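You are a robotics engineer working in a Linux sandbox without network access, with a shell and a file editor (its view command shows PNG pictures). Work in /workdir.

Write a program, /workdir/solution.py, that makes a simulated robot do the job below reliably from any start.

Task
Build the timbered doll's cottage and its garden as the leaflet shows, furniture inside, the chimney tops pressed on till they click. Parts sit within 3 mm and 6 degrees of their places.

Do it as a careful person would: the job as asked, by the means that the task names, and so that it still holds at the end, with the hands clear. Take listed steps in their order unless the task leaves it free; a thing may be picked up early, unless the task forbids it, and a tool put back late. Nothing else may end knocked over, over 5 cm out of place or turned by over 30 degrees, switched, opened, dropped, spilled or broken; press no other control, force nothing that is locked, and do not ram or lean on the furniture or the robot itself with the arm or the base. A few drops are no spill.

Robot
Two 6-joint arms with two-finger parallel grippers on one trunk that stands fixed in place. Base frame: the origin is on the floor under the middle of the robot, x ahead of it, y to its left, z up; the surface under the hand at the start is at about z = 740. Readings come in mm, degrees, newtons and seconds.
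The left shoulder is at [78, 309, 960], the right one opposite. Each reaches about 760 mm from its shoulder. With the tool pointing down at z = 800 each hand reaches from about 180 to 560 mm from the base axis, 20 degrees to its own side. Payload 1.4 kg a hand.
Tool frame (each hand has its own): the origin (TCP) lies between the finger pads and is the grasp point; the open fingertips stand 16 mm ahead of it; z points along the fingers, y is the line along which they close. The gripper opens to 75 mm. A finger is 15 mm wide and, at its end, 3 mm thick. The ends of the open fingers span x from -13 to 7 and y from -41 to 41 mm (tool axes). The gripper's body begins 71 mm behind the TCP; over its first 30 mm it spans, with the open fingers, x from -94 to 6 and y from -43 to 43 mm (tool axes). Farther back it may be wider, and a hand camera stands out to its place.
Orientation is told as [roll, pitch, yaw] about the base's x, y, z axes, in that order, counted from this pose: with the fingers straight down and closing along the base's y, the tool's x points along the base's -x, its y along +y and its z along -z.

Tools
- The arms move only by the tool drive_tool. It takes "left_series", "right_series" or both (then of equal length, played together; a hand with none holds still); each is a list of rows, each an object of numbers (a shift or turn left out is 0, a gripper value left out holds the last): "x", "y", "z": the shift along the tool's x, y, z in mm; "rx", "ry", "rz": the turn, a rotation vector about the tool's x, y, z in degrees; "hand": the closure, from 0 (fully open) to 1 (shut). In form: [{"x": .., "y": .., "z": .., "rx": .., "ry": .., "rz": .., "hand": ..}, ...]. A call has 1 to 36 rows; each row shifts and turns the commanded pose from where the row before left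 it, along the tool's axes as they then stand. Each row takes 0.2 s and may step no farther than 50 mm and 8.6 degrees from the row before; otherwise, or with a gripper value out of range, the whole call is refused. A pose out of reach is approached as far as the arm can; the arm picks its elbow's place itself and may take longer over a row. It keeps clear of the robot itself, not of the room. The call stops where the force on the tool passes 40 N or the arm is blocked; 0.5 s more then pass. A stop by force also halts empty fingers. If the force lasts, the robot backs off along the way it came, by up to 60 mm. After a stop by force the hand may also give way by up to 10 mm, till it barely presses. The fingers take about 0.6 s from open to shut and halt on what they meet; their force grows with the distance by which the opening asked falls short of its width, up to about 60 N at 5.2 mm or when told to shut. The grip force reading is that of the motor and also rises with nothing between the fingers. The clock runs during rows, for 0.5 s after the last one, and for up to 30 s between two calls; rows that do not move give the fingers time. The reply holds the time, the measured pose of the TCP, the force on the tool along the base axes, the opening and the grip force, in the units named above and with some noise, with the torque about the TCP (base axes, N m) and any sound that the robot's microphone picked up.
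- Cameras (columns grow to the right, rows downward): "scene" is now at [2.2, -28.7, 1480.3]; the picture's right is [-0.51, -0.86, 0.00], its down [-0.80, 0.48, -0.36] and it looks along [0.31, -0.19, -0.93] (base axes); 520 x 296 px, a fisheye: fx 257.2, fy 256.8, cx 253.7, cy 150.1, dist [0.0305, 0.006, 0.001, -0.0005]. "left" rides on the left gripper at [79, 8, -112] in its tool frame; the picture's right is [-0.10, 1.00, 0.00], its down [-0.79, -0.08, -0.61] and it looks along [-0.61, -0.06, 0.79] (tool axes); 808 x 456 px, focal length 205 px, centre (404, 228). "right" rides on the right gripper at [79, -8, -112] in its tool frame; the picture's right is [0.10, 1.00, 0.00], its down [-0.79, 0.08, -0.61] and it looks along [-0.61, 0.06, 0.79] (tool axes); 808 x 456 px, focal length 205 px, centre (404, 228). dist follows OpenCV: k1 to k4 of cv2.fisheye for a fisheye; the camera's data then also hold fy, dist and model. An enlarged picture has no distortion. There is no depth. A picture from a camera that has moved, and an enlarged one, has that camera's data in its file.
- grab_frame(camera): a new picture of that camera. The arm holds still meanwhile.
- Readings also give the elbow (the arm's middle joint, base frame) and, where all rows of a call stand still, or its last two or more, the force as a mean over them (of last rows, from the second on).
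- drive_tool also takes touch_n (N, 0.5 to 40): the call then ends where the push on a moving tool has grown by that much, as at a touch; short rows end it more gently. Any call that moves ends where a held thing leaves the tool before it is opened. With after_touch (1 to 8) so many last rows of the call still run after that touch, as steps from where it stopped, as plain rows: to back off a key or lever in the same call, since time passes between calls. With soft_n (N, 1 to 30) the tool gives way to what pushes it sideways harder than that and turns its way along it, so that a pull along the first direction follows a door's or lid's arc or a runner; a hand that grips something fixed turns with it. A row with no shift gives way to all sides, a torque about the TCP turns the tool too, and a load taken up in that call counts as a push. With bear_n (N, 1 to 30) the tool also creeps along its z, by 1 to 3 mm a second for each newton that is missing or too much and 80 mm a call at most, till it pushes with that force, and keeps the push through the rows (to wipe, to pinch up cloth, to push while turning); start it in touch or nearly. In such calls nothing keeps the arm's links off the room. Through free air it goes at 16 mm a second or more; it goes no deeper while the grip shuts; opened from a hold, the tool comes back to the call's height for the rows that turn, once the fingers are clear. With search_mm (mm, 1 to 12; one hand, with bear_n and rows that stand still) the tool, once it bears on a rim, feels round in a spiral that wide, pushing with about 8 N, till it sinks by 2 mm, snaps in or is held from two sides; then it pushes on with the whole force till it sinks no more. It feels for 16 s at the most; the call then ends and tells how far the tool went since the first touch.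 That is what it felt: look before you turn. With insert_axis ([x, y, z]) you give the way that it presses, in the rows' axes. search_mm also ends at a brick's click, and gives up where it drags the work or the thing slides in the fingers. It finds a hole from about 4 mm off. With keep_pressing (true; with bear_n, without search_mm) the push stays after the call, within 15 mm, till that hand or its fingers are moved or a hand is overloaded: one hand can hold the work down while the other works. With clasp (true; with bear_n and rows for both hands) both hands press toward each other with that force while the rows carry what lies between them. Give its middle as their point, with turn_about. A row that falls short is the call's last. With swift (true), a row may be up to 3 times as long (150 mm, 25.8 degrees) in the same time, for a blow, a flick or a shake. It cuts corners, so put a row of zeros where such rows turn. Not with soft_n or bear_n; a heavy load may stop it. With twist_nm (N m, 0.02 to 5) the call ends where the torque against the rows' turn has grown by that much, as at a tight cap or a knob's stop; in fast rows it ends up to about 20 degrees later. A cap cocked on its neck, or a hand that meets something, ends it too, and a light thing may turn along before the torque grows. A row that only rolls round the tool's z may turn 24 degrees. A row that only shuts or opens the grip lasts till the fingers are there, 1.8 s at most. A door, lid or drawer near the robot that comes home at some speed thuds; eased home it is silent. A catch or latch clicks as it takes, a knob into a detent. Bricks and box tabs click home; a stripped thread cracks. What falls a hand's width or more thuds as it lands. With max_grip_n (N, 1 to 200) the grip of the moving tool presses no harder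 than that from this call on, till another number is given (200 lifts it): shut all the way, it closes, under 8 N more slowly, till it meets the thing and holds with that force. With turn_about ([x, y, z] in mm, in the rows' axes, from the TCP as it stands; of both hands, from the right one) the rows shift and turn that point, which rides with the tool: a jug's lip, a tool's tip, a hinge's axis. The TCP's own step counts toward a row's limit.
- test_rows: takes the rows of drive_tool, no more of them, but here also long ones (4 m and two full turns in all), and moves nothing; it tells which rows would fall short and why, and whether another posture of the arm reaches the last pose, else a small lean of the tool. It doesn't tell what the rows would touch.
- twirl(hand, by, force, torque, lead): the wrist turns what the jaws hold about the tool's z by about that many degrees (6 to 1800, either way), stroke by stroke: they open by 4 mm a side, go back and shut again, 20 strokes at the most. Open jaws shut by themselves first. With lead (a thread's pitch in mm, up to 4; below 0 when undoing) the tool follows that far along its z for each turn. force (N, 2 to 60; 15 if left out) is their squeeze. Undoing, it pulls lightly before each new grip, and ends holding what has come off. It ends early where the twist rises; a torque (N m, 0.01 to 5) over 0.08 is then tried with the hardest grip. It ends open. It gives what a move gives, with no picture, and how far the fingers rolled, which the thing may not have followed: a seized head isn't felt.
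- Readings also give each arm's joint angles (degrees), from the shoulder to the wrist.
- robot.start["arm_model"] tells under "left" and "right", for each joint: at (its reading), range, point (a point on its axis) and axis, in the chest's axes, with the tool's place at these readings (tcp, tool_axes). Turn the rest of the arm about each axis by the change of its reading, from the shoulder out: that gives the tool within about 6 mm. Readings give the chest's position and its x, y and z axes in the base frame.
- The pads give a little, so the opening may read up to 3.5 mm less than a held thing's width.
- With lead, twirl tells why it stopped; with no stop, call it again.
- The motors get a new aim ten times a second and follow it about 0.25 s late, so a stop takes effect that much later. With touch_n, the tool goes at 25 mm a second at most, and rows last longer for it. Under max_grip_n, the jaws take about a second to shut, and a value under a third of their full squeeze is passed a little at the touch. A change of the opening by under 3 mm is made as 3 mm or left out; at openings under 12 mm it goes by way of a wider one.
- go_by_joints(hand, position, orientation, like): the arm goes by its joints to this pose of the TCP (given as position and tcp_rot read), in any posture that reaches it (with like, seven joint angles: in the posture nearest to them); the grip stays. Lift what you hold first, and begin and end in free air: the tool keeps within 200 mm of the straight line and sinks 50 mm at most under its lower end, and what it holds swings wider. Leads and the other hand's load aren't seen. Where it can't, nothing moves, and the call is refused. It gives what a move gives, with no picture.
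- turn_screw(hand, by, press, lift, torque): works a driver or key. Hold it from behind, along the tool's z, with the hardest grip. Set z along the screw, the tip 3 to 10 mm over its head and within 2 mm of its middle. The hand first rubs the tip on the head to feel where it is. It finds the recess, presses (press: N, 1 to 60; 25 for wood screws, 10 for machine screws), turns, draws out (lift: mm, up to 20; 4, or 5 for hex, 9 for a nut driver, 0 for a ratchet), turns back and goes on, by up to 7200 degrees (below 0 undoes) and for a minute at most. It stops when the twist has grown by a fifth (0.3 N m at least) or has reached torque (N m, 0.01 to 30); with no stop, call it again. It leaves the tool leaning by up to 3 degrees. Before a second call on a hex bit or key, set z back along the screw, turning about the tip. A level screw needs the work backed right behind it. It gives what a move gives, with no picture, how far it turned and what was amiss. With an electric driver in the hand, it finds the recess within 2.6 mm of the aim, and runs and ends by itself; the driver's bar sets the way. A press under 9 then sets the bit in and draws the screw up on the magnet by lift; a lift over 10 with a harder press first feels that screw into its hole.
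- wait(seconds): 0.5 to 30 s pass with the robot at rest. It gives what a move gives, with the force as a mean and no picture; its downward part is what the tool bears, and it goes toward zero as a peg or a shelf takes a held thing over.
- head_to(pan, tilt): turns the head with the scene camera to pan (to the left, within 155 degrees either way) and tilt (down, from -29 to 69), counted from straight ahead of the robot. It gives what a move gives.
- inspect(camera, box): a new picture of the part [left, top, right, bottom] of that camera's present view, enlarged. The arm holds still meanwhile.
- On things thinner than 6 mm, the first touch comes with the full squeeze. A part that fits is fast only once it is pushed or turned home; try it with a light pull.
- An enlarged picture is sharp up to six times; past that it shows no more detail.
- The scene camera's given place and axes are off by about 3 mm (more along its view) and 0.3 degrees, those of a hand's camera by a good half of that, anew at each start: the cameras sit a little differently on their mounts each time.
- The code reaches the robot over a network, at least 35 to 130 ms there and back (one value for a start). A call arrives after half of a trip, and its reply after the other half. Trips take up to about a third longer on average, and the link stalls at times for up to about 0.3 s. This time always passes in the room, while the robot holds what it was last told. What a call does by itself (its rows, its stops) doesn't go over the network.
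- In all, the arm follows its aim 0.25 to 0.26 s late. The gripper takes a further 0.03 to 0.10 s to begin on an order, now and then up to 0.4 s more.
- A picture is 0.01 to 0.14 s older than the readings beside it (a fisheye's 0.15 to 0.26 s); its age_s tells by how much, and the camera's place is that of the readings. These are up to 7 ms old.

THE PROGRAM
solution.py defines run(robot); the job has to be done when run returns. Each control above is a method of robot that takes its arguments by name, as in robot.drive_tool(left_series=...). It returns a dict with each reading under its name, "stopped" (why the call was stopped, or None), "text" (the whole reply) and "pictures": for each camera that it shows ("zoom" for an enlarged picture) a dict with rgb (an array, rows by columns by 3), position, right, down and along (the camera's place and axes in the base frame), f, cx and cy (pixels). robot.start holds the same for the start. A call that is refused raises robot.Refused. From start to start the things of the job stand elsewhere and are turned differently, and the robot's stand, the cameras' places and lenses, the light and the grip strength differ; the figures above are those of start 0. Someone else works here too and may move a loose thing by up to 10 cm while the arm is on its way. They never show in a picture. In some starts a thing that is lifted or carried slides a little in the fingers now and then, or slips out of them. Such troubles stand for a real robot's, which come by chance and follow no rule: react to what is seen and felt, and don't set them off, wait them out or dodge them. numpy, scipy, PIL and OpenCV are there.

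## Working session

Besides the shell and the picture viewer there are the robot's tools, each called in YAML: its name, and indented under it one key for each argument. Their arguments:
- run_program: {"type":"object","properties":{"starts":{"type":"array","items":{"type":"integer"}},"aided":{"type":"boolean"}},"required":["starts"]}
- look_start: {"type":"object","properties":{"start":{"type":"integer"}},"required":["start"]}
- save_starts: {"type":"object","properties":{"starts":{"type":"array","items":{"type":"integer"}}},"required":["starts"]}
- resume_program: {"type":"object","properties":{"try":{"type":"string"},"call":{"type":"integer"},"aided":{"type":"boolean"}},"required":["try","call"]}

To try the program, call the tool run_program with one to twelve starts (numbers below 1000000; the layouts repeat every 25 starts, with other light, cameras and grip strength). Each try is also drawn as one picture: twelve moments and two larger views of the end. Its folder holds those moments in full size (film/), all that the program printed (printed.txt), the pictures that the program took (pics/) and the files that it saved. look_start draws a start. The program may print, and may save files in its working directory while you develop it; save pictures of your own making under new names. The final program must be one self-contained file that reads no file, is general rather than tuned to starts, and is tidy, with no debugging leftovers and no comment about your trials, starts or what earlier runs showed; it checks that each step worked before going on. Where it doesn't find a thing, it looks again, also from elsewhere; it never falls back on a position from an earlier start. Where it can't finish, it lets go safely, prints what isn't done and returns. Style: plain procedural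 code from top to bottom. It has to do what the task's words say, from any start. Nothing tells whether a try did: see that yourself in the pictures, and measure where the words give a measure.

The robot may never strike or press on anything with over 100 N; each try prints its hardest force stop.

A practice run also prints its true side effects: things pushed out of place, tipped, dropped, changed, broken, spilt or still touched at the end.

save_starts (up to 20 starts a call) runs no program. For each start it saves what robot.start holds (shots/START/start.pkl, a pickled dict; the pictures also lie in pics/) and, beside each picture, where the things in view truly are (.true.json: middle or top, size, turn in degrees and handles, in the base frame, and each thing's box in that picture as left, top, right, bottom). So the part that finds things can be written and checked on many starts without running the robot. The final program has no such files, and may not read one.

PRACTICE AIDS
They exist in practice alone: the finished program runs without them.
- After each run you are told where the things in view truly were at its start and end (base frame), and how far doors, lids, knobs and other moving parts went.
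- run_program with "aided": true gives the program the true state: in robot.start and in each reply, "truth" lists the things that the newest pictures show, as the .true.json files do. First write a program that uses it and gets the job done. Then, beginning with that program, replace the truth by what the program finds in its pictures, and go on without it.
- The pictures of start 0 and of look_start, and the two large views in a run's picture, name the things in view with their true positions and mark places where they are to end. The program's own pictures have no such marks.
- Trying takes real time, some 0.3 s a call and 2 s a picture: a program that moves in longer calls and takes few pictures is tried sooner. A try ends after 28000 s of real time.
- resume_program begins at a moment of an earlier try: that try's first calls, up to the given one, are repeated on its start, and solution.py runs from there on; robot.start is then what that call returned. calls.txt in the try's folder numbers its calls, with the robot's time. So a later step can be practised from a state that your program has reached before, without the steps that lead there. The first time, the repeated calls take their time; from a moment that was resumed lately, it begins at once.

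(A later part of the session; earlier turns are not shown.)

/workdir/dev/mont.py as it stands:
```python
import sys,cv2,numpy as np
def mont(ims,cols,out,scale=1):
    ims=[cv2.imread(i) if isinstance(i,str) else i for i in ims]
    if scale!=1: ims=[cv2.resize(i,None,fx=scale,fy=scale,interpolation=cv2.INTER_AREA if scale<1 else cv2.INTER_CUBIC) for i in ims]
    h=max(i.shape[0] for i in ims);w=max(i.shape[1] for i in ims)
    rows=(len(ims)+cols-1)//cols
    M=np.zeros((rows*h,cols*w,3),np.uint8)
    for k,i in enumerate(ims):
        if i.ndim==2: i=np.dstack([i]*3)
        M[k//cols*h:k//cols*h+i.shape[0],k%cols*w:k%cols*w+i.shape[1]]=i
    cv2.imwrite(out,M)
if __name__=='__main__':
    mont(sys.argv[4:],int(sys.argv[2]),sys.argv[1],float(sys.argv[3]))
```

```bash
cd /workdir; cat src/a_geom.py src/c_see.py src/d_arm.py
```

```text
import cv2
import numpy as np
from scipy.spatial import ConvexHull
from scipy.spatial.transform import Rotation

# ---------------------------------------------------------------------------
# Poses: 4 x 4 matrices, millimetres; angles in degrees unless named otherwise
# ---------------------------------------------------------------------------

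DOWN = np.diag([-1.0, 1.0, -1.0])
X, Y, Z = np.eye(3)


def unit(v):
    v = np.asarray(v, float)
    return v / (np.linalg.norm(v, axis=-1, keepdims=True) + 1e-12)


def rodrigues(radians):
    return cv2.Rodrigues(np.array(radians, float))[0]


def turn(axis, degrees):
    return rodrigues(unit(axis) * np.radians(degrees))


def rotvec(R):
    return Rotation.from_matrix(R).as_rotvec()


def pose(p=(0, 0, 0), R=None):
    T = np.eye(4)
    T[:3, 3] = p
    if R is not None:
        T[:3, :3] = R
    return T


def flat_pose(x, y, z=0.0, yaw=0.0):
    return pose((x, y, z), turn(Z, yaw))


def inverse(T):
    return pose(-T[:3, :3].T @ T[:3, 3], T[:3, :3].T)


def apply(T, points):
    return np.asarray(points, float) @ T[:3, :3].T + T[:3, 3]


def shifted(T, shift):
    return pose(T[:3, 3] + shift, T[:3, :3])


def turned(T, R, about):
    return pose(about + R @ (T[:3, 3] - about), R @ T[:3, :3])


def nudged(T, twist):
    """T moved by a twist: a shift and a turn in radians about its own origin."""
    return pose(T[:3, 3] + twist[:3], rodrigues(twist[3:]) @ T[:3, :3])


def twist_between(A, B):
    """The twist that takes pose A to pose B."""
    return np.r_[B[:3, 3] - A[:3, 3], rotvec(B[:3, :3] @ A[:3, :3].T)]


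def gap(A, B):
    """Distance and angle between two poses."""
    d = twist_between(A, B)
    return np.linalg.norm(d[:3]), np.degrees(np.linalg.norm(d[3:]))


def yaw_of(T):
    return np.degrees(np.arctan2(T[1, 0], T[0, 0]))


def angle_between(a, b):
    return np.degrees(np.arccos(np.clip(unit(a) @ unit(b), -1, 1)))


# ---------------------------------------------------------------------------
# Shapes: unions of coloured convex solids
# ---------------------------------------------------------------------------

MAX_PLANES = 26


def solid(points, colour, smooth=False):
    """The convex hull of points, as planes and edges."""
    points = np.asarray(points, float)
    hull = ConvexHull(points)
    planes = []
    for plane in hull.equations:
        if not any(np.abs(plane - known).max() < 1e-4 for known in planes):
            planes.append(plane)
    edges = []
    for i, neighbours in enumerate(hull.neighbors):
        for j in neighbours[neighbours > i]:
            a, b = hull.equations[i, :3], hull.equations[j, :3]
            if a @ b < 0.9999:
                ends = np.intersect1d(hull.simplices[i], hull.simplices[j])
                edges.append((points[ends[0]], points[ends[1]], a, b, smooth and a @ b > 0.8))
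    planes += [planes[0]] * (MAX_PLANES - len(planes))
    return {"points": points[hull.vertices], "planes": np.array(planes), "edges": edges,
            "colour": np.array(colour, float)}


def block(x0, x1, y0, y1, z0, z1, colour):
    return solid([(x, y, z) for x in (x0, x1) for y in (y0, y1) for z in (z0, z1)], colour)


def box(x, y, dx, dy, z0, z1, colour):
    return block(x - dx / 2, x + dx / 2, y - dy / 2, y + dy / 2, z0, z1, colour)


def circle(x, y, z, radius, n=20):
    a = np.arange(n) * 2 * np.pi / n
    return np.c_[x + radius * np.cos(a), y + radius * np.sin(a), np.full(n, z)]


def cone(x, y, r0, r1, z0, z1, colour, n=20):
    return solid(np.r_[circle(x, y, z0, r0, n), circle(x, y, z1, r1, n)], colour, True)


def disc(x, y, radius, z0, z1, colour, n=20):
    return cone(x, y, radius, radius, z0, z1, colour, n)


def ring(x, y, inner, outer, z0, z1, colour, n=16):
    rims = [circle(x, y, z, r, n) for z in (z0, z1) for r in (inner, outer)]
    return [solid([rim[k] for rim in rims for k in (i - 1, i)], colour, True) for i in range(n)]


def frame(x, y, dx, dy, wall, z0, z1, colour):
    """Four walls around a pocket of dx by dy."""
    return ([box(x + s * (dx + wall) / 2, y, wall, dy + 2 * wall, z0, z1, colour) for s in (-1, 1)]
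            + [box(x, y + s * (dy + wall) / 2, dx, wall, z0, z1, colour) for s in (-1, 1)])


def shape(solids, spacing=1.5):
    """Packs solids into arrays, with sample points along their edges."""
    samples = []
    for s in solids:
        for a, b, n0, n1, smooth in s["edges"]:
            length = np.linalg.norm(b - a)
            count = max(1, int(length / spacing))
            for k in range(count if length > 0.8 else 0):
                samples.append(np.r_[a + (b - a) * (k + 0.5) / count, (b - a) / length, n0, n1,
                                     smooth, length / count, (k * 0.618 + len(samples) // 97 * 0.37) % 1])
    samples = np.array(samples)
    low = np.array([s["points"].min(0) for s in solids])
    high = np.array([s["points"].max(0) for s in solids])
    return {"planes": np.array([s["planes"] for s in solids]), "low": low, "high": high,
            "colours": np.array([s["colour"] for s in solids]),
            "points": np.concatenate([s["points"] for s in solids]),
            "at": samples[:, :3], "along": samples[:, 3:6], "sides": samples[:, 6:12].reshape(-1, 2, 3),
            "smooth": samples[:, 12] > 0, "length": samples[:, 13], "lot": samples[:, 14]}
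# ---------------------------------------------------------------------------
# Pictures: projecting shapes into them and fitting poses to their edges
# ---------------------------------------------------------------------------

TABLE_COLOUR = np.array([215.0, 203.0, 180.0])

BLOOM = 0.22  # pixels by which a bright face seems to spread into a black one


def camera_pose(picture):
    R = np.column_stack([picture["right"], picture["down"], picture["along"]])
    u, _, vt = np.linalg.svd(R)
    return pose(picture["position"], u @ vt)


def make_view(picture, T):
    """A picture without distortion, with the pose of its camera."""
    image = np.asarray(picture["rgb"], np.float32)
    return {"image": cv2.GaussianBlur(image, (0, 0), 0.7), "T": T, "f": float(picture["f"]),
            "centre": np.array([picture["cx"], picture["cy"]], float) - 0.5,
            "size": np.array(image.shape[1::-1])}


def project(view, points):
    """Pixels and depths of points."""
    local = apply(inverse(view["T"]), points)
    depth = np.maximum(local[..., 2], 1e-3)
    return view["centre"] + view["f"] * local[..., :2] / depth[..., None], local[..., 2]


def rays(view, pixels):
    """Directions through pixels, scaled to unit depth."""
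    local = np.c_[(pixels - view["centre"]) / view["f"], np.ones(len(pixels))]
    return local @ view["T"][:3, :3].T


def sample(view, pixels):
    flat = pixels.reshape(-1, 2).astype(np.float32)
    rows = -(-len(flat) // 1000)
    grid = np.resize(flat, (rows, 1000, 2))
    got = cv2.remap(view["image"], grid, None, cv2.INTER_LINEAR, borderMode=cv2.BORDER_REPLICATE)
    return got.reshape(-1, 3)[:len(flat)].reshape(pixels.shape[:-1] + (3,))


def cast(bodies, origin, directions):
    """What rays meet first: depth, shaded colour and the index of the body."""
    n = len(directions)
    depth, which = np.full(n, np.inf), np.full(n, -1)
    colour = np.tile(TABLE_COLOUR, (n, 1))
    for index, (form, T) in enumerate(bodies):
        o = apply(inverse(T), origin)
        d = directions @ T[:3, :3]
        per = (1 / np.where(np.abs(d) < 1e-9, 1e-9, d)).astype(np.float32)
        a, b = (form["low"].min(0) - o) * per, (form["high"].max(0) - o) * per
        near = np.flatnonzero(np.maximum(np.minimum(a, b).max(1), 0) <= np.maximum(a, b).min(1))
        enter, leave = 0.0, np.inf
        for k in range(3):
            a = (form["low"][:, k] - o[k]).astype(np.float32) * per[near, k, None]
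            b = (form["high"][:, k] - o[k]).astype(np.float32) * per[near, k, None]
            enter, leave = np.maximum(enter, np.minimum(a, b)), np.minimum(leave, np.maximum(a, b))
        ray, part = np.nonzero(enter <= leave)
        if not len(ray):
            continue
        ray = near[ray]
        normals = form["planes"][part, :, :3]
        rate = np.einsum("ijk,ik->ij", normals, d[ray])
        rate[np.abs(rate) < 1e-9] = 1e-9
        t = -(form["planes"][..., :3] @ o + form["planes"][..., 3])[part] / rate
        entering = np.where(rate < 0, t, -np.inf)
        face, first = entering.argmax(1), entering.max(1)
        hit = np.flatnonzero((first <= np.where(rate > 0, t, np.inf).min(1)) & (first > 0) & (first < depth[ray]))
        hit = hit[np.argsort(-first[hit])]
        up = normals[hit, face[hit]] @ T[2, :3]
        depth[ray[hit]], which[ray[hit]] = first[hit], index
        colour[ray[hit]] = form["colours"][part[hit]] * (0.56 + 0.44 * np.clip(up, -0.5, 1))[:, None]
    return depth, colour, which


def visible_edges(view, bodies, wanted, pitch=5.0, most=900):
    """Points on the edges of the wanted bodies that should show, with the colours on both sides."""
    origin = view["T"][:3, 3]
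    found = []
    for index in wanted:
        form, T = bodies[index]
        facing = np.einsum("ijk,ik->ij", form["sides"], apply(inverse(T), origin) - form["at"]) > 0
        pixel, depth = project(view, apply(T, form["at"]))
        keep = np.where(form["smooth"], facing[:, 0] != facing[:, 1], facing.any(1))
        keep &= (depth > 20) & (pixel > 4).all(1) & (pixel < view["size"] - 5).all(1)
        keep = np.flatnonzero(keep)
        run = project(view, apply(T, form["at"][keep] + 0.1 * form["along"][keep]))[0] - pixel[keep]
        share = np.linalg.norm(run, axis=1) * 10 * form["length"][keep] / pitch
        share *= min(1, 2 * most / (np.minimum(share, 1).sum() + 1))
        chosen = form["lot"][keep] < share
        keep, run = keep[chosen], unit(run[chosen])
        found.append((np.full(len(keep), index), keep, form["at"][keep], pixel[keep], depth[keep],
                      np.c_[-run[:, 1], run[:, 0]]))
    body, number, at, pixel, depth, normal = (np.concatenate(column) for column in zip(*found))
    n = len(body)
    met, colour, which = cast(bodies, origin, rays(view, np.r_[pixel, pixel - normal, pixel + normal]))
    before, after = colour[n:2 * n], colour[2 * n:]
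    masked = (before[:, 0] < 0) | (after[:, 0] < 0)
    keep = (met[:n] > depth - 0.15) & (np.linalg.norm(after - before, axis=1) > 14) & ~masked
    return {"body": body[keep], "number": number[keep], "at": at[keep], "normal": normal[keep],
            "before": before[keep], "after": after[keep]}


def edge_points(edges, bodies):
    points = np.zeros_like(edges["at"])
    for index in np.unique(edges["body"]):
        mine = edges["body"] == index
        points[mine] = apply(bodies[index][1], edges["at"][mine])
    return points


def edge_response(view, edges, pixel, reach):
    """How much the picture looks like each edge, at whole pixels along its normal."""
    steps = np.arange(-reach - 2, reach + 3)
    profile = sample(view, pixel[:, None] + steps[None, :, None] * edges["normal"][:, None]) / view.get("gain", 1.0)
    step = edges["after"] - edges["before"]
    size = np.linalg.norm(step, axis=1)[:, None]
    slope = profile[:, 3:-1] - profile[:, 1:-3]
    along = np.einsum("ijk,ik->ij", slope, unit(step))
    agree = np.clip(along / (np.linalg.norm(slope, axis=2) + 1), 0, 1)
    miss = (colour_distance(profile[:, :-4], edges["before"][:, None])
            + colour_distance(profile[:, 4:], edges["after"][:, None]))
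    strength = np.clip(along, 0, None) / (0.25 * size + 8)
    return along, agree ** 2 * strength / (1 + strength) * 2 / (1 + miss)


def colour_distance(seen, expected):
    """A squared distance that forgives shade more than hue."""
    ratio = np.log((np.maximum(seen, 0) + 20) / (np.maximum(expected, 0) + 20))
    shade = ratio.mean(-1, keepdims=True)
    return (shade[..., 0] / 0.55) ** 2 + ((ratio - shade) ** 2).sum(-1) / 0.22 ** 2


def edge_matches(view, edges, pixel, reach):
    """For each edge point the three best places along its normal, and their quality."""
    along, quality = edge_response(view, edges, pixel, reach + 1)
    left, middle, right = along[:, :-2], along[:, 1:-1], along[:, 2:]
    quality = np.where((middle >= left) & (middle > right), quality[:, 1:-1], 0)
    offset = np.arange(-reach, reach + 1) + 0.5 * (left - right) / np.minimum(left - 2 * middle + right, -1e-6)
    light = edges["after"].sum(1), edges["before"].sum(1)
    offset += BLOOM * ((light[0] - light[1]) / (light[0] + light[1]))[:, None]
    best = np.argsort(-quality, axis=1)[:, :3]
    return np.take_along_axis(offset, best, 1), np.take_along_axis(quality, best, 1)


def edge_gradient(view, points, normal):
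    """How far an edge point moves along its normal in the picture, per millimetre in space."""
    local = apply(inverse(view["T"]), points)
    g = np.c_[normal, -(normal * local[:, :2]).sum(1) / local[:, 2]] * (view["f"] / local[:, 2:])
    return g @ view["T"][:3, :3].T


def pick_matches(offset, quality, moved, sigma):
    """The residual and weight of the match that best suits the present fit."""
    residual = offset - moved[:, None]
    weight = np.where(quality > 0.12, quality, 0) / (1 + (residual / sigma) ** 2) ** 2
    best = weight.argmax(1)[:, None]
    return np.take_along_axis(residual, best, 1)[:, 0], np.take_along_axis(weight, best, 1)[:, 0]


def spread(mm, degrees):
    """The covariance of a pose from its standard deviations."""
    return np.diag(np.r_[np.broadcast_to(mm, 3), np.radians(np.broadcast_to(degrees, 3))] ** 2.0)


def best_shift(view, edges, pixel, reach):
    """The shift of all edge points in the picture that most of them agree with."""
    quality = edge_response(view, edges, pixel, reach)[1]
    grid = np.mgrid[-reach:reach + 1, -reach:reach + 1].reshape(2, -1).T
    grid = grid[np.linalg.norm(grid, axis=1) <= reach]
    heading = np.round(np.arctan2(edges["normal"][:, 1], edges["normal"][:, 0]) * 12 / np.pi).astype(int) % 24
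    votes = np.zeros(len(grid))
    for h in np.unique(heading):
        mine = heading == h
        at = grid @ unit(edges["normal"][mine].mean(0))
        votes += np.interp(at, np.arange(-reach, reach + 1), quality[mine].sum(0)) / mine.sum() ** 0.25
    return grid[votes.argmax()]


def fit(views, bodies, wanted, T, cov, camera=False, reaches=(5, 3, 2), search=0, begin=None, most=900):
    """Refines the pose T, of the wanted bodies or of the camera, so that their edges meet those seen.

    Returns the pose, its covariance and the share of the edges that were found.
    """
    prior, information = T, np.linalg.inv(cov)
    bodies, views = list(bodies), list(views)
    T = T if begin is None else begin
    normal_matrix, found = information, 0.0
    for stage, reach in enumerate(([search] if search else []) + list(reaches)):
        if camera:
            views = [dict(view, T=T) for view in views]
        else:
            for index in wanted:
                bodies[index] = (bodies[index][0], T)
        rows = []
        for view in views:
            edges = visible_edges(view, bodies, wanted, 3.0, most)
            if len(edges["at"]) < 6:
                continue
            points = edge_points(edges, bodies)
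            pixel = project(view, points)[0]
            g = edge_gradient(view, points, edges["normal"])
            J = np.c_[g, np.cross(points - T[:3, 3], g)] * (-1 if camera else 1)
            if search and stage == 0:
                offset = edges["normal"] @ best_shift(view, edges, pixel, reach)
                rows.append((J, np.tile(offset[:, None], 3), np.full((len(J), 3), 0.2)))
                break
            rows.append((J, *edge_matches(view, edges, pixel, reach)))
        if not rows:
            return prior, cov, 0.0
        J, offset, quality = (np.concatenate(column) for column in zip(*rows))
        away, twist = twist_between(prior, T), np.zeros(6)
        for sigma in np.geomspace(reach * 0.9, max(0.7, reach * 0.3), 6):
            residual, weight = pick_matches(offset, quality, J @ twist, sigma)
            trust = weight / (1.5 * max(1.0, sigma)) ** 2
            normal_matrix = information + J.T @ (J * trust[:, None])
            twist += np.linalg.solve(normal_matrix, J.T @ (trust * residual) - information @ (away + twist))
        T = nudged(T, twist)
        found = float(np.mean((weight > 0.08) & (np.abs(residual) < 1.2)))
    return T, np.linalg.inv(normal_matrix), found
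# ---------------------------------------------------------------------------
# Arms: kinematics, and learning how the true hand differs from its readings
# ---------------------------------------------------------------------------

HANDS = ("left", "right")
JOINTS = [0, 1, 3, 4, 5, 6]
# Unknowns of an arm: shift and tilt of its foot, and per joint its offset, sag and backlash,
# and the shift and turn of its camera on the mount.
FOOT, OFFSET, SAG, BACKLASH, MOUNT = (slice(k, k + 6) for k in range(0, 30, 6))
ARM_DOUBT = np.r_[[12.0] * 3, [0.012] * 3, [2.0] * 6, 0.01, 0.15, 0.15, 0.5, 0.5, 0.01,
                  0.12, 0.04, 0.04, 0.04, 0.1, 0.1, [1.7] * 3, [0.003] * 3]


def read_pose(reply, hand):
    R = Rotation.from_euler("xyz", reply[hand + "_tcp_rot"], degrees=True).as_matrix()
    return pose(reply[hand + "_position"], R @ DOWN)


def make_arm(start, hand):
    model = start["arm_model"][hand]
    chest = np.array([0.0, 0.0, np.round(start["chest position"][2])])
    u, _, vt = np.linalg.svd(np.array(model["tool_axes"]).T)
    arm = {"hand": hand, "at": np.array(model["at"])[JOINTS], "range": np.array(model["range"])[JOINTS],
           "points": np.array(model["point"])[JOINTS] + chest, "axes": unit(np.array(model["axis"])[JOINTS]),
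           "tool": pose(model["tcp"] + chest, u @ vt)}
    arm.update(q=arm["at"].copy(), aim=arm["tool"], lean=np.zeros(6), kit=np.eye(4), held=None,
               width=start[hand + "_gripper_width"], errors=np.zeros(30), doubt=np.diag(ARM_DOUBT ** 2),
               mount=inverse(arm["tool"]) @ camera_pose(start["pictures"][hand]))
    square = np.array([0, 0, 90, 90, 90, 0.0])
    arm["tool"], arm["points"], arm["axes"] = chain(arm, square)
    arm["at"] = square
    return arm


def chain(arm, q):
    """The tool's pose and the joints' points and axes at the angles q, as the robot reckons them."""
    R, t = np.eye(3), np.zeros(3)
    points, axes = np.zeros((6, 3)), np.zeros((6, 3))
    for i, angle in enumerate(np.radians(q - arm["at"])):
        points[i], axes[i] = R @ arm["points"][i] + t, R @ arm["axes"][i]
        R = R @ rodrigues(arm["axes"][i] * angle)
        t = points[i] - R @ arm["points"][i]
    return pose(t, R) @ arm["tool"], points, axes


def jacobian(point, points, axes):
    """The twist at a point per degree of each joint."""
    return np.radians(np.vstack([np.cross(axes, point - points).T, axes.T]))


def solve_joints(arm, T):
    """Joint angles for a reckoned tool pose, elbow up, and how far the pose lies out of reach."""
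    P, A = arm["points"], arm["axes"]
    whole = T @ inverse(arm["tool"])
    wrist = apply(whole, [P[5, 0], P[5, 1], P[4, 2]]) - P[0]
    azimuth = np.arctan2(wrist[1], wrist[0])
    R = rodrigues(-azimuth * Z) @ whole[:3, :3]
    pitch, swing, roll = Rotation.from_matrix(R).as_euler("YXZ")
    drop = P[3, 2] - P[4, 2]
    out = np.hypot(wrist[0], wrist[1]) + P[0, 0] + drop * np.sin(pitch) - P[1, 0]
    up = wrist[2] + P[0, 2] + drop * np.cos(pitch) - P[1, 2]
    upper, fore = np.linalg.norm(P[2] - P[1]), np.linalg.norm(P[3] - P[2])
    span = np.hypot(out, up)
    bend = np.arccos(np.clip((span ** 2 - upper ** 2 - fore ** 2) / (2 * upper * fore), -1, 1))
    shoulder = np.arctan2(out, up) - np.arctan2(fore * np.sin(bend), upper + fore * np.cos(bend))
    elbow = bend - np.arctan2(P[3, 0] - P[2, 0], P[3, 2] - P[2, 2])
    change = [azimuth * A[0, 2], shoulder, elbow, pitch - shoulder - elbow, swing * A[4, 0], roll * A[5, 2]]
    return arm["at"] + np.degrees(change), span - upper - fore


def true_chain(arm, q, lean, errors=None):
    """The tool's true pose in the kit's frame, with the joints' points, axes and loads."""
    errors = arm["errors"] if errors is None else errors
    T, P, A = chain(arm, q)
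    weights = ((1, 12, P[1:3].mean(0)), (2, 10, P[2:4].mean(0)), (3, 6, P[4]), (5, 8, P[5] + 40 * T[:3, 2]))
    load = sum(newtons / 1000 * (np.cross(centre - P, -Z) * A).sum(1) * (np.arange(6) <= link)
               for link, newtons, centre in weights)
    T, P, A = chain(arm, q + errors[OFFSET] + errors[SAG] * load - errors[BACKLASH] * lean)
    foot = arm["kit"] @ turned(pose(errors[FOOT][:3]), rodrigues(errors[FOOT][3:]), arm["points"][0])
    return foot @ T, apply(foot, P), A @ foot[:3, :3].T, load


def mount_of(arm, errors=None):
    return nudged(arm["mount"], (arm["errors"] if errors is None else errors)[MOUNT])


def camera_model(arm, q, errors):
    """The hand camera's true pose, and its derivative by the arm's unknowns."""
    T, P, A, load = true_chain(arm, q, arm["lean"], errors)
    camera = T @ mount_of(arm, errors)
    J = jacobian(camera[:3, 3], P, A)
    K, R, O = arm["kit"][:3, :3], T[:3, :3], np.zeros((3, 3))
    foot = np.block([[K, np.cross(K.T, camera[:3, 3] - P[0]).T], [O, K]])
    return camera, np.hstack([foot, J, J * load, -J * arm["lean"], np.block([[R, O], [O, R]])])


def learn_arm(arm, q, camera, cov):
    """A Kalman step: the camera was seen to be there at the angles q."""
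    errors = arm["errors"]
    for _ in range(3):
        expected, H = camera_model(arm, q, errors)
        gain = arm["doubt"] @ H.T @ np.linalg.inv(H @ arm["doubt"] @ H.T + cov)
        errors = arm["errors"] + gain @ (twist_between(expected, camera) + H @ (errors - arm["errors"]))
    arm["errors"], arm["doubt"] = errors, arm["doubt"] - gain @ H @ arm["doubt"]


def joints_for(arm, goal):
    """The readings at which the tool truly is at goal, and how far that lies out of reach."""
    errors = arm["errors"]
    foot = arm["kit"] @ turned(pose(errors[FOOT][:3]), rodrigues(errors[FOOT][3:]), arm["points"][0])
    q, beyond = solve_joints(arm, inverse(foot) @ goal)
    return q - errors[OFFSET] - errors[SAG] * true_chain(arm, q, np.zeros(6))[3], beyond


def note_joints(arm, q):
    arm["lean"] = np.clip(arm["lean"] + np.where(np.abs(q - arm["q"]) > 0.04, q - arm["q"], 0) / 0.15, -1, 1)
    arm["q"] = q


def read_joints(arm, reply):
    """The joint angles that best agree with all readings of a reply."""
    q = np.array(reply[arm["hand"] + "_joint angles"])[JOINTS]
    T, P, A = chain(arm, q)
    weight = np.r_[[1 / 0.12] * 3, [1 / 0.0012] * 3]
    J = np.vstack([jacobian(T[:3, 3], P, A) * weight[:, None], np.eye(6) / 0.05])
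    miss = np.r_[twist_between(T, read_pose(reply, arm["hand"])) * weight, np.zeros(6)]
    return q + np.linalg.lstsq(J, miss, rcond=None)[0]


def rows_through(start, poses):
    """Rows of drive_tool that take the commanded pose from start through the poses."""
    rows = []
    for goal in poses:
        distance, angle = gap(start, goal)
        count = int(max(distance / 48, angle / 8.4)) + 1
        twist = twist_between(start, goal) / count
        for _ in range(count):
            local = np.r_[twist[:3] @ start[:3, :3], np.degrees(twist[3:] @ start[:3, :3])]
            rows.append(dict(zip(("x", "y", "z", "rx", "ry", "rz"), local.tolist())))
            start = nudged(start, twist)
    return rows
```

```bash
cd /workdir; cat dev/lib.py dev/fitmodel.py dev/pmodel.py dev/explore.py dev/show.py
```

```text
import glob,pickle,sys,time,os
for _f in sorted(glob.glob('/workdir/src/[a-y]_*.py')): exec(compile(open(_f).read(),_f,'exec'))
np.set_printoptions(precision=2,suppress=True,linewidth=160)
def render(view,bodies,step=1):
    w,h=view['size'];g=np.mgrid[0:h:step,0:w:step];px=np.c_[g[1].ravel(),g[0].ravel()].astype(float)
    out=np.concatenate([cast(bodies,view['T'][:3,3],rays(view,px[i:i+20000]))[1] for i in range(0,len(px),20000)])
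    return out.reshape(g.shape[1:]+(3,))
def bgr(im,gamma=1): return np.ascontiguousarray((255*(np.clip(im,0,255)/255.)**gamma).astype(np.uint8)[...,::-1])
def overlay(view,bodies,wanted=None,scale=2,gamma=.75,crop=None):
    im=cv2.resize(bgr(view['image'],gamma),None,fx=scale,fy=scale,interpolation=cv2.INTER_CUBIC)
    e=visible_edges(view,bodies,range(len(bodies)) if wanted is None else wanted,pitch=2,most=4000)
    if len(e['at']):
        px=project(view,edge_points(e,bodies))[0]
        off,q=edge_matches(view,e,px,3);r,w=pick_matches(off,q,np.zeros(len(px)),1.)
        for p,ww in zip(px,w):
            cv2.circle(im,tuple(int(v) for v in ((p+.5)*scale-.5)*16),12,(255,255,0) if ww>.1 else (255,0,255),-1,cv2.LINE_AA,4)
    if crop is not None:
        c=(project(view,np.array(crop[0],float))[0]*scale).astype(int);r=crop[1]
        im=cv2.getRectSubPix(im,(2*r,2*r),(float(c[0]),float(c[1])))
    return im
from mont import mont
def ortho(views,z,x0,x1,y0,y1,s=2.,grid=50):
    xs=np.arange(x1,x0,-1/s);ys=np.arange(y1,y0,-1/s)
    G=np.stack(np.broadcast_arrays(xs[:,None],ys[None,:],z),-1);out=np.zeros(G.shape,np.float32);best=np.zeros(G.shape[:2])
    for v in views:
        px,d=project(v,G);m=np.minimum(px,v['size']-1-px).min(-1);im=cv2.remap(v['image'],px.astype(np.float32),None,cv2.INTER_LINEAR)
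        k=(m>best)&(d>0);out[k]=im[k];best[k]=m[k]
    im=bgr(out,.8)
    if grid:
        for x in range(int(x0//grid+1)*grid,int(x1),grid): cv2.putText(im,str(x),(0,int((x1-x)*s)+4),0,.4,(255,0,0));cv2.line(im,(35,int((x1-x)*s)),(45,int((x1-x)*s)),(255,0,0))
        for y in range(int(y0//grid+1)*grid,int(y1),grid): cv2.putText(im,str(y),(int((y1-y)*s)-10,10),0,.4,(255,0,0));cv2.line(im,(int((y1-y)*s),14),(int((y1-y)*s),24),(255,0,0))
        for x in range(int(x0//grid+1)*grid,int(x1),grid):
            for y in range(int(y0//grid+1)*grid,int(y1),grid): cv2.drawMarker(im,(int((y1-y)*s),int((x1-x)*s)),(255,0,0),0,5)
    return im
def planeview(view,T,a,b,c,val,ra,rb,s=6.,grid=10,gamma=.6):
    """rectify on plane coord c=val of frame T; image right = axis a, image up = axis b"""
    u=np.arange(ra[0],ra[1],1/s);w=np.arange(rb[1],rb[0],-1/s);G=np.zeros((len(w),len(u),3));G[...,a]=u[None];G[...,b]=w[:,None];G[...,c]=val
    px=project(view,apply(T,G))[0];im=bgr(cv2.remap(view['image'],px.astype(np.float32),None,cv2.INTER_CUBIC),gamma)
    for x in range(int(ra[0]//grid+1)*grid,int(ra[1]),grid):
        cv2.putText(im,str(x),(int((x-ra[0])*s)-8,10),0,.35,(255,0,0))
        for y in range(int(rb[0]//grid+1)*grid,int(rb[1]),grid):
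            cv2.drawMarker(im,(int((x-ra[0])*s),int((rb[1]-y)*s)),(0,0,255),0,4);cv2.putText(im,str(y),(0,int((rb[1]-y)*s)+4),0,.35,(255,0,0))
    return im
"""joint fit of model parameters, body poses and camera poses (development only)"""
import sys; sys.path.insert(0,'/workdir/dev')
from lib import *
def fit_model(build,P,free,views,schedule=(8,5,3,2,2),fixed=(),cam_sigma=(20,.1),verbose=True,psig=2.):
    """build(P)-> list of (shape,T); views are moved in place"""
    for reach in schedule:
        B=build(P);dB=[]
        for k in free:
            Q=dict(P);Q[k]+=.002;dB.append(build(Q))
        nv=len(views);n=6*nv+len(free);data=[]
        for i,v in enumerate(views):
            extra=v.get('extra',[])
            e=visible_edges(v,B+extra,range(len(B)),pitch=3,most=2500)
            pts=edge_points(e,B);px=project(v,pts)[0]
            off,q=edge_matches(v,e,px,reach);g=edge_gradient(v,pts,e['normal'])
            J=np.zeros((len(pts),6+len(free)));J[:,:3]=-g;J[:,3:6]=-np.cross(pts-v['T'][:3,3],g)
            for j,Bj in enumerate(dB):
                for b in range(len(B)):
                    if Bj[b][0] is B[b][0] and np.array_equal(Bj[b][1],B[b][1]): continue
                    m=e['body']==b
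                    if not m.any(): continue
                    at=Bj[b][0]['at']
                    from scipy.spatial import cKDTree
                    if 'tree' not in Bj[b][0]: Bj[b][0]['tree']=cKDTree(np.c_[at,np.abs(Bj[b][0]['along'])])
                    dd,ii=Bj[b][0]['tree'].query(np.c_[e['at'][m],np.abs(B[b][0]['along'][e['number'][m]])])
                    d=apply(Bj[b][1],at[ii])-pts[m];d[dd>.02]=0
                    J[m,6+j]=(d*g[m]).sum(1)/.002
            data.append((J,off,q,np.r_[6*i+np.arange(6),6*nv+np.arange(len(free))]))
        x=np.zeros(n)
        for sig in np.geomspace(reach*.8,max(.7,reach*.25),6):
            H=np.diag(np.r_[np.tile([cam_sigma[0]**-2]*3+[cam_sigma[1]**-2]*3,nv),[psig**-2]*len(free)]);b=-H@x
            for i in fixed: H[6*i:6*i+6,6*i:6*i+6]+=np.eye(6)*1e12
            rs=[]
            for J,off,q,idx in data:
                r,w=pick_matches(off,q,J@x[idx],sig);H[np.ix_(idx,idx)]+=J.T@(J*w[:,None]);b[idx]+=J.T@(w*r);rs.append((w>.1).mean())
            x+=np.linalg.solve(H,b)
        for i,v in enumerate(views): v['T']=nudged(v['T'],x[6*i:6*i+6])
        for j,k in enumerate(free): P[k]+=x[6*nv+j]
    sd=np.sqrt(np.diag(np.linalg.inv(H)))[6*nv:]
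    if verbose:
        print('inliers',np.round(rs,2));print(', '.join(f'{k}={P[k]:.2f}'+(f'(+-{s:.2f})' if s>.15 else '') for k,s in zip(free,sd)))
    return P
from fitmodel import *
GRASS=(98,124,56);PINE=(211,166,102);STONE=(176,163,140);OAK=(88,61,42);MAT=(137,114,90);EARTH=(113,89,67);BRASS=(150,105,25);PLASTER=(225,210,180);DARK=(35,30,25)
P0=dict(bx=-28,bl=170,bw=250,bh=12,fx=80,fy=140,pw=22,px0=-112,px1=-44,post=12,gw=5,gd=3.5,ph=58,hx=40,hy=70,dy=20,pegr=2,pegh=4,
 sx=15,sy=28,sdx=20,sdy=44,sw=3,sh=3,ox=0,oy=-41,odx=38,ody=18,rx=-36,ry=-103,ri=11,ro=14,rh=4,tx=-28,ty=106,tri=3.5,tro=8.5,th=12,nx=-100,ny=52,ndx=5,ndy=63,nw=4,nh=8)
_c={}
def cached(f):
    def g(P,*a):
        class D(dict):
            def __getitem__(s,k): used.add(k);return dict.__getitem__(s,k)
        keys=_c.get((f.__name__,a))
        if keys is not None:
            key=(f.__name__,a,tuple(P[k] for k in keys))
            if key in _c: return _c[key]
        used=set();r=shape(f(D(P),*a),3.);keys=sorted(used);_c[(f.__name__,a)]=keys
        if len(_c)>300:
            for k in [k for k in _c if len(k)==3][:100]: del _c[k]
        _c[(f.__name__,a,tuple(P[k] for k in keys))]=r;return r
    return g
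@cached
def m_lawn(P):
    b=P['bh']
    return [box(P['bx'],0,P['bl'],P['bw'],0,b,GRASS),box(0,0,P['fx'],P['fy'],b,b+.2,PINE),block(P['px0'],P['px1'],-P['pw']/2,P['pw']/2,b,b+.2,STONE)]
@cached
def m_posts(P):
    b=P['bh'];out=[];h=P['post']/2;g=P['gw']/2;c=h-P['gd'];top=b+P['ph']
    for sx in(-1,1):
        for sy in(-1,1):
            x,y=sx*P['hx'],sy*P['hy']
            def bl(a0,a1,b0,b1): return block(x+sx*a0,x+sx*a1,y+sy*b0,y+sy*b1,b,top,OAK)
            out+=[bl(-c,h,-c,h),bl(-h,-c,g,h),bl(g,h,-h,-c),bl(-h,-g,-h,-g),disc(x,y,P['pegr'],top,top+P['pegh'],BRASS,12)]
    for sy in(-1,1):
        x,y=-P['hx'],sy*P['dy']
        out+=[block(x-h,x-g,y-h,y+h,b,top,OAK),block(x+g,x+h,y-h,y+h,b,top,OAK),block(x-g,x+g,y-c,y+c,b,top,OAK)]
    return out
@cached
def m_frames(P):
    b=P['bh']
    out=frame(P['sx'],P['sy'],P['sdx'],P['sdy'],P['sw'],b,b+P['sh'],OAK)+frame(P['ox'],P['oy'],P['odx'],P['ody'],P['sw'],b,b+P['sh'],STONE)
    for s in(-1,1): out+=frame(P['nx'],s*P['ny'],P['ndx'],P['ndy'],P['nw'],b,b+P['nh'],STONE)
    return out
@cached
def m_rings(P):
    b=P['bh']
    return ring(P['rx'],P['ry'],P['ri'],P['ro'],b,b+P['rh'],STONE)+ring(P['tx'],P['ty'],P['tri'],P['tro'],b,b+P['th'],EARTH)
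@cached
def m_mat(P): return [block(P['mx0'],P['mx1'],P['my0'],P['my1'],-9,0,MAT)]
P0.update(mx0=-260,mx1=57,my0=-385,my1=400)
def house(P,K): return [(m(P),K) for m in(m_lawn,m_posts,m_frames,m_rings)]
def set_gain(v,B):
    w,h=v['size'];g=np.mgrid[5:h:12,5:w:12];px=np.c_[g[1].ravel(),g[0].ravel()].astype(float)
    d,c,wh=cast(B,v['T'][:3,3],rays(v,px));m=(wh>=0)&(c[:,0]>0)
    if m.sum()>20: v['gain']=np.median(sample(v,px[m])/c[m],0)
P0.update(bh=12,sh=4,ndx=4.6,ndy=64.4,nw=3.8,ri=10.8,ro=14.4,tri=3.7,pegr=2.3,sdx=20,sdy=44,gd=3.5,mx0=-255,mx1=65,my0=-390,my1=390)
PLASTER=(255,255,225);BEAM=(125,92,62);RED=(225,95,65);GLASS=(150,165,150);BRICK=(190,100,72);SLATE=(118,118,122);TILE=(185,100,68);PINK=(215,140,140);CLAY=(200,112,66);LEAF=(78,112,52);BARK=(92,60,40);CASK=(150,98,54);BLUE=(70,95,140);WHITE=(215,205,185);CAP=(160,148,125)
def decal(y0,y1,z0,z1,c,t=2.1): return block(-t,t,y0,y1,z0,z1,c)
P0.update(wh=58,bi=3.5,b0=17,b1=21,b2=52.5,b3=56.3,sw_=3.4,st1=23.6,st2=11.8,dw=22,dh=46,ww=18,w0=27,w1=45,hw=16,hl=12,hh=14,hs=4.8,hc=1,gh=7,ghl=12,fh=14)
@cached
def m_panel(P,kind):
    L=dict(long=134,side=74,door=34,win=44)[kind];e=L/2-P['bi']
    out=[box(0,0,4,L,0,P['wh'],PLASTER),decal(-e,e,P['b2'],P['b3'],BEAM)]
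    if kind!='door': out.append(decal(-e,e,P['b0'],P['b1'],BEAM))
    if kind in('long','side'):
        for y in([k*P['st1'] for k in range(-2,3)] if kind=='long' else[-P['st2'],P['st2']]): out.append(decal(y-P['sw_']/2,y+P['sw_']/2,2,P['b2'],BEAM))
    if kind=='door': out.append(decal(-P['dw']/2,P['dw']/2,0,P['dh'],RED))
    if kind=='win': out.append(decal(-P['ww']/2+1,P['ww']/2-1,P['w0']+1,P['w1']-1,GLASS))
    return out
@cached
def m_holder(P,L,hk):
    h=P[hk];w=P['hw']/2;s=P['hs']/2;l=L/2+P['hc']/2;e=L/2+P['hl']/2
    return [block(-w,-s,-e,e,0,h,PINE),block(s,w,-e,e,0,h,PINE),block(-s,s,l,e,0,h,PINE),block(-s,s,-e,-l,0,h,PINE)]
P0.update(gt=7.5,gtw=62,gtop=48.5,gb=41,gz0=33,gz1=36,gzw=14,gl0=8.5,gl1=11.5,glw=36)
@cached
def m_gable(P):
    return [solid([(x,y,z) for x in(-2,2) for y,z in((-P['gb'],P['gt']),(P['gb'],P['gt']),(0,P['gtop']))],PLASTER),box(0,0,4,P['gtw'],0,P['gt'],PLASTER),decal(-P['gzw'],P['gzw'],P['gz0'],P['gz1'],BEAM),decal(-P['glw'],P['glw'],P['gl0'],P['gl1'],BEAM)]
P0.update(kp=7.1,kw=4.4,kt=26.5,ktop=29,kr0=18,kr1=22,kb=8)
@cached
def m_fence(P):
    out=[box(0,0,4,62,0,P['kb'],WHITE),box(0,0,2.5,60,P['kr0'],P['kr1'],WHITE)]
    for k in range(-4,5):
        y=k*P['kp'];w=P['kw']/2
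        out.append(solid([(x,y+a,z) for x in(-2,2) for a,z in((-w,P['kb']),(w,P['kb']),(-w,P['kt']),(w,P['kt']),(0,P['ktop']))],WHITE))
    return out
@cached
def m_stair(P): return [block(-9,9,-21+6*k,21,7*k,7*k+7,PINE) for k in range(7)]
P0.update(f0=26,f1=28.5,fmx=16,fmy=36,fbx=15,fby=34,fux=12,fuy=24,fo=10,fo0=3,fo1=19)
@cached
def m_fire(P): return [box(0,0,P['fby'],P['fbx'],0,P['f0'],BRICK),box(0,0,P['fmy'],P['fmx'],P['f0'],P['f1'],OAK),box(0,0,P['fuy'],P['fux'],P['f1'],46,BRICK),box(0,0,2*P['fo'],P['fbx']+.2,P['fo0'],P['fo1'],(70,62,52))]
P0.update(lt=5,lrh=13,lry=70,lrw=11,lrl=90,lsw=4.8,lsl=63,lpy=0,lpx=0,lpl=44,lpt=4,lph=29,lfx=0,lfy=31,lfdx=22,lfdy=38,lfw=3,lfh=9)
@cached
def m_loft(P):
    out=[box(0,0,96,156,0,P['lt'],PINE),box(P['lpx'],P['lpy'],P['lpl'],P['lpt'],P['lt'],P['lph'],PLASTER)]+frame(P['lfx'],P['lfy'],P['lfdx'],P['lfdy'],P['lfw'],P['lt'],P['lfh'],BLUE)
    for s in(-1,1):
        y=s*P['lry'];w=P['lrw']/2;g=P['lsw']/2;e=P['lrl']/2;l=P['lsl']/2;z=(P['lt'],P['lrh'])
        out+=[block(-e,e,y-w,y-g,*z,OAK),block(-e,e,y+g,y+w,*z,OAK),block(l,e,y-g,y+g,*z,OAK),block(-e,-l,y-g,y+g,*z,OAK)]
    return out
P0.update(re=57,rt=3,rz=60,rl=82,rbw=8,rbt=70,rbl=82,rsy=-48,rsx=18,rsl=22,rst=70.5,rpw=9.5,rpc=76,rpt=78,rpw2=7.5)
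@cached
def m_roof(P):
    t=P['rt'];out=[solid([(s*x,y,z) for y in(-P['rl'],P['rl']) for x,z in((P['re'],t/2**.5),(P['re']-t/2**.5,0),(0,P['rz']),(0,P['rz']-t*2**.5))],SLATE) for s in(-1,1)]
    y=P['rsy'];sq=lambda w,z:[(a*w/2,y+b*w/2,z) for a in(-1,1) for b in(-1,1)]
    return out+[box(0,0,P['rbw'],2*P['rbl'],P['rz']-P['rbw']/2,P['rbt'],TILE),box(0,y,P['rsx'],P['rsl'],P['rz']-P['rsx']/2,P['rst'],BRICK),solid(sq(P['rpw'],P['rst'])+sq(P['rpw'],P['rpc'])+sq(P['rpw2'],P['rpt']),PINE)]
P0.update(cb=6,cht=2.5,cp0=7.5,cp1=15,cpw=14,cph=10,cq0=-17.5,cq1=7,cqw=19,cqh=10)
@cached
def m_cot(P): return [block(-10,10,-18,18-P['cht'],0,P['cb'],OAK),block(-10,10,18-P['cht'],18,0,17,OAK),block(-P['cpw']/2,P['cpw']/2,P['cp0'],P['cp1'],P['cb'],P['cph'],WHITE),block(-P['cqw']/2,P['cqw']/2,P['cq0'],P['cq1'],P['cb'],P['cqh'],PINK)]
P0.update(mbx=18,mby=22,m0=20,m1=23,mpy=9,mpr=2.5,mpc=29,mpr2=1.5,mtop=31)
@cached
def m_chim(P):
    out=[box(0,0,P['mbx'],P['mby'],0,P['m0'],BRICK),box(0,0,22,34,P['m0'],P['m1'],CAP)]
    for s in(-1,1): out+=[disc(0,s*P['mpy'],P['mpr'],P['m1'],P['mpc'],PINE,12),cone(0,s*P['mpy'],P['mpr'],P['mpr2'],P['mpc'],P['mtop'],PINE,12)]
    return out
P0.update(ar0=8.5,ar1=10,ah=26)
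@cached
def m_barrel(P): h=P['ah'];return [cone(0,0,P['ar0'],P['ar1'],0,h*.35,CASK),disc(0,0,P['ar1'],h*.35,h*.65,CASK),cone(0,0,P['ar1'],P['ar0'],h*.65,h,CASK)]
P0.update(ux=-220,uy=45,uw=20,uh=14,ur=4)
@cached
def m_stand(P): return [box(0,0,P['uw'],P['uw'],0,P['uh'],PINE),disc(0,0,P['ur'],P['uh'],P['uh']+.1,(90,70,45))]
SLOTS=[('long',30,232),('side',-74,200),('side',-22,200),('door',-22,320),('win',-74,320),('win',-126,182)]
def fixed(P):
    I=np.eye(4);B=house(P,I)+[(m_mat(P),I),(m_stand(P),flat_pose(P['ux'],P['uy']))]
    for k,x,y in SLOTS: B+=[(m_panel(P,k),flat_pose(x,y)),(m_holder(P,dict(long=134,side=74,door=34,win=44)[k],'hh'),flat_pose(x,y))]
    for x in(-130,-78): B+=[(m_gable(P),flat_pose(x,-215)),(m_holder(P,62,'gh'),flat_pose(x,-215))]
    for y in(55,-55): B+=[(m_fence(P),flat_pose(-160,y)),(m_holder(P,62,'fh'),flat_pose(-160,y))]
    return B
LOOSE5=dict(stair=(15,356,53),fire=(-23,272,-9),loft=(-215,190,166),roof=(2,-250,0),cot=(-61,-367,196),chim=(-177,-336,36),barrel=(-183,-176,0))
for k,v in LOOSE5.items(): P0.update({k+'_x':v[0],k+'_y':v[1],k+'_a':v[2]})
def loose(P): return [(globals()['m_'+k](P),flat_pose(P[k+'_x'],P[k+'_y'],0,P[k+'_a'])) for k in LOOSE5]
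def scene5(P): return fixed(P)+loose(P)
from pmodel import *
A={};PICS=[];RB=[]
def begin(robot,K):
    RB.append(robot)
    for h in HANDS: A[h]=make_arm(robot.start,h);A[h]['kit']=inverse(K)
def goq(h,q,**kw):
    a=A[h];q0=solve_joints(a,a['aim'])[0];n=int(np.abs(q-q0).max()/5)+1
    Ts=[chain(a,q0+(q-q0)*(k+1)/n)[0] for k in range(n)]
    rows=rows_through(a['aim'],Ts)+[{'x':0.}]*2;a['aim']=Ts[-1]
    rows[0].update(kw)
    for i in range(0,len(rows),36): r=RB[0].drive_tool(**{h+'_series':rows[i:i+36]})
    if r['stopped']: raise Exception(r['text'])
    note_joints(a,read_joints(a,r));a['width']=r[h+'_gripper_width'];return r
def okq(a,q,beyond): return beyond<-3 and (q>a['range'][:,0]+3).all() and (q<a['range'][:,1]-3).all()
def view_goal(h,target,dist,yaw,pitch,roll=0):
    R=turn(Z,yaw)@turn(Y,pitch)@turn(X,roll)@DOWN;d=np.array([-np.sin(.25),0,np.cos(.25)])
    return pose(np.array(target)-R@(A[h]['mount'][:3,3]+dist*d),R)
def shot(h,tag,target=None,half=None,learn=None):
    a=A[h];T=camera_model(a,a['q'],a['errors'])[0]
    p=RB[0].grab_frame(camera=h)['pictures'][h] if half is None else None
    if half is not None:
        v=dict(T=T,f=205.,centre=np.array([403.5,227.5]));(u,w),d=project(v,np.array(target,float));r=max(38,half*205/d)
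        p=RB[0].inspect(camera=h,box=[int(max(0,u-r)),int(max(0,w-r)),int(min(808,u+r)),int(min(456,w+r))])['pictures']['zoom']
    if learn:
        v=make_view(p,T);T2,C,f=fit([v],learn,range(4),T,spread(8,4),True,(8,5,3,2),search=30)
        print(h,round(f,2),twist_between(T,T2)*[1,1,1,57,57,57])
        if f>.6: learn_arm(a,a['q'],T2,C+spread(.3,.07));T=T2
    PICS.append(dict(tag=tag,cam=h,pic=p,T=T,q={k:A[k]['q'].copy() for k in A},tool={k:true_chain(A[k],A[k]['q'],A[k]['lean'])[0] for k in A},width={k:A[k]['width'] for k in A}))
def tour(h,tag,target,half,views,dist=230,learn=None,zmin=95):
    a=A[h];n=0
    for yaw,pitch,roll in views:
        for dd in (0,30,60):
            G=view_goal(h,target,dist+dd,yaw,pitch,roll);q,b=joints_for(a,G)
            low=apply(G,[[0,40,16],[0,-40,16],[100,0,-110],[-94,43,-71],[-94,-43,-71]])
            lowb=apply(inverse(a['kit']),low)
            if low[:,2].min()>zmin: break
        if not okq(a,q,b) or low[:,2].min()<zmin or lowb[:,0].min()<185 or low[:,0].max()>110 or low[:,1].min()<-520: continue
        goq(h,q);shot(h,tag,target,half,learn);n+=1
    print(tag,n)
import sys; sys.path.insert(0,'/workdir/dev')
from lib import *
PP=pickle.load(open(sys.argv[1],'rb'));tags=sys.argv[2].split(',');w=int(sys.argv[3]);sc=float(sys.argv[4]);cols=int(sys.argv[5])
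ims=[]
for i,p in enumerate(PP):
    if p['tag'] in tags or str(i) in tags:
        im=bgr(p['pic']['rgb'],.7);im=np.ascontiguousarray(im[:,404-w//2:404+w//2]);cv2.putText(im,str(i),(5,30),0,1,(255,0,0),2);ims.append(im)
mont(ims,cols,'v/a.png',sc)
```

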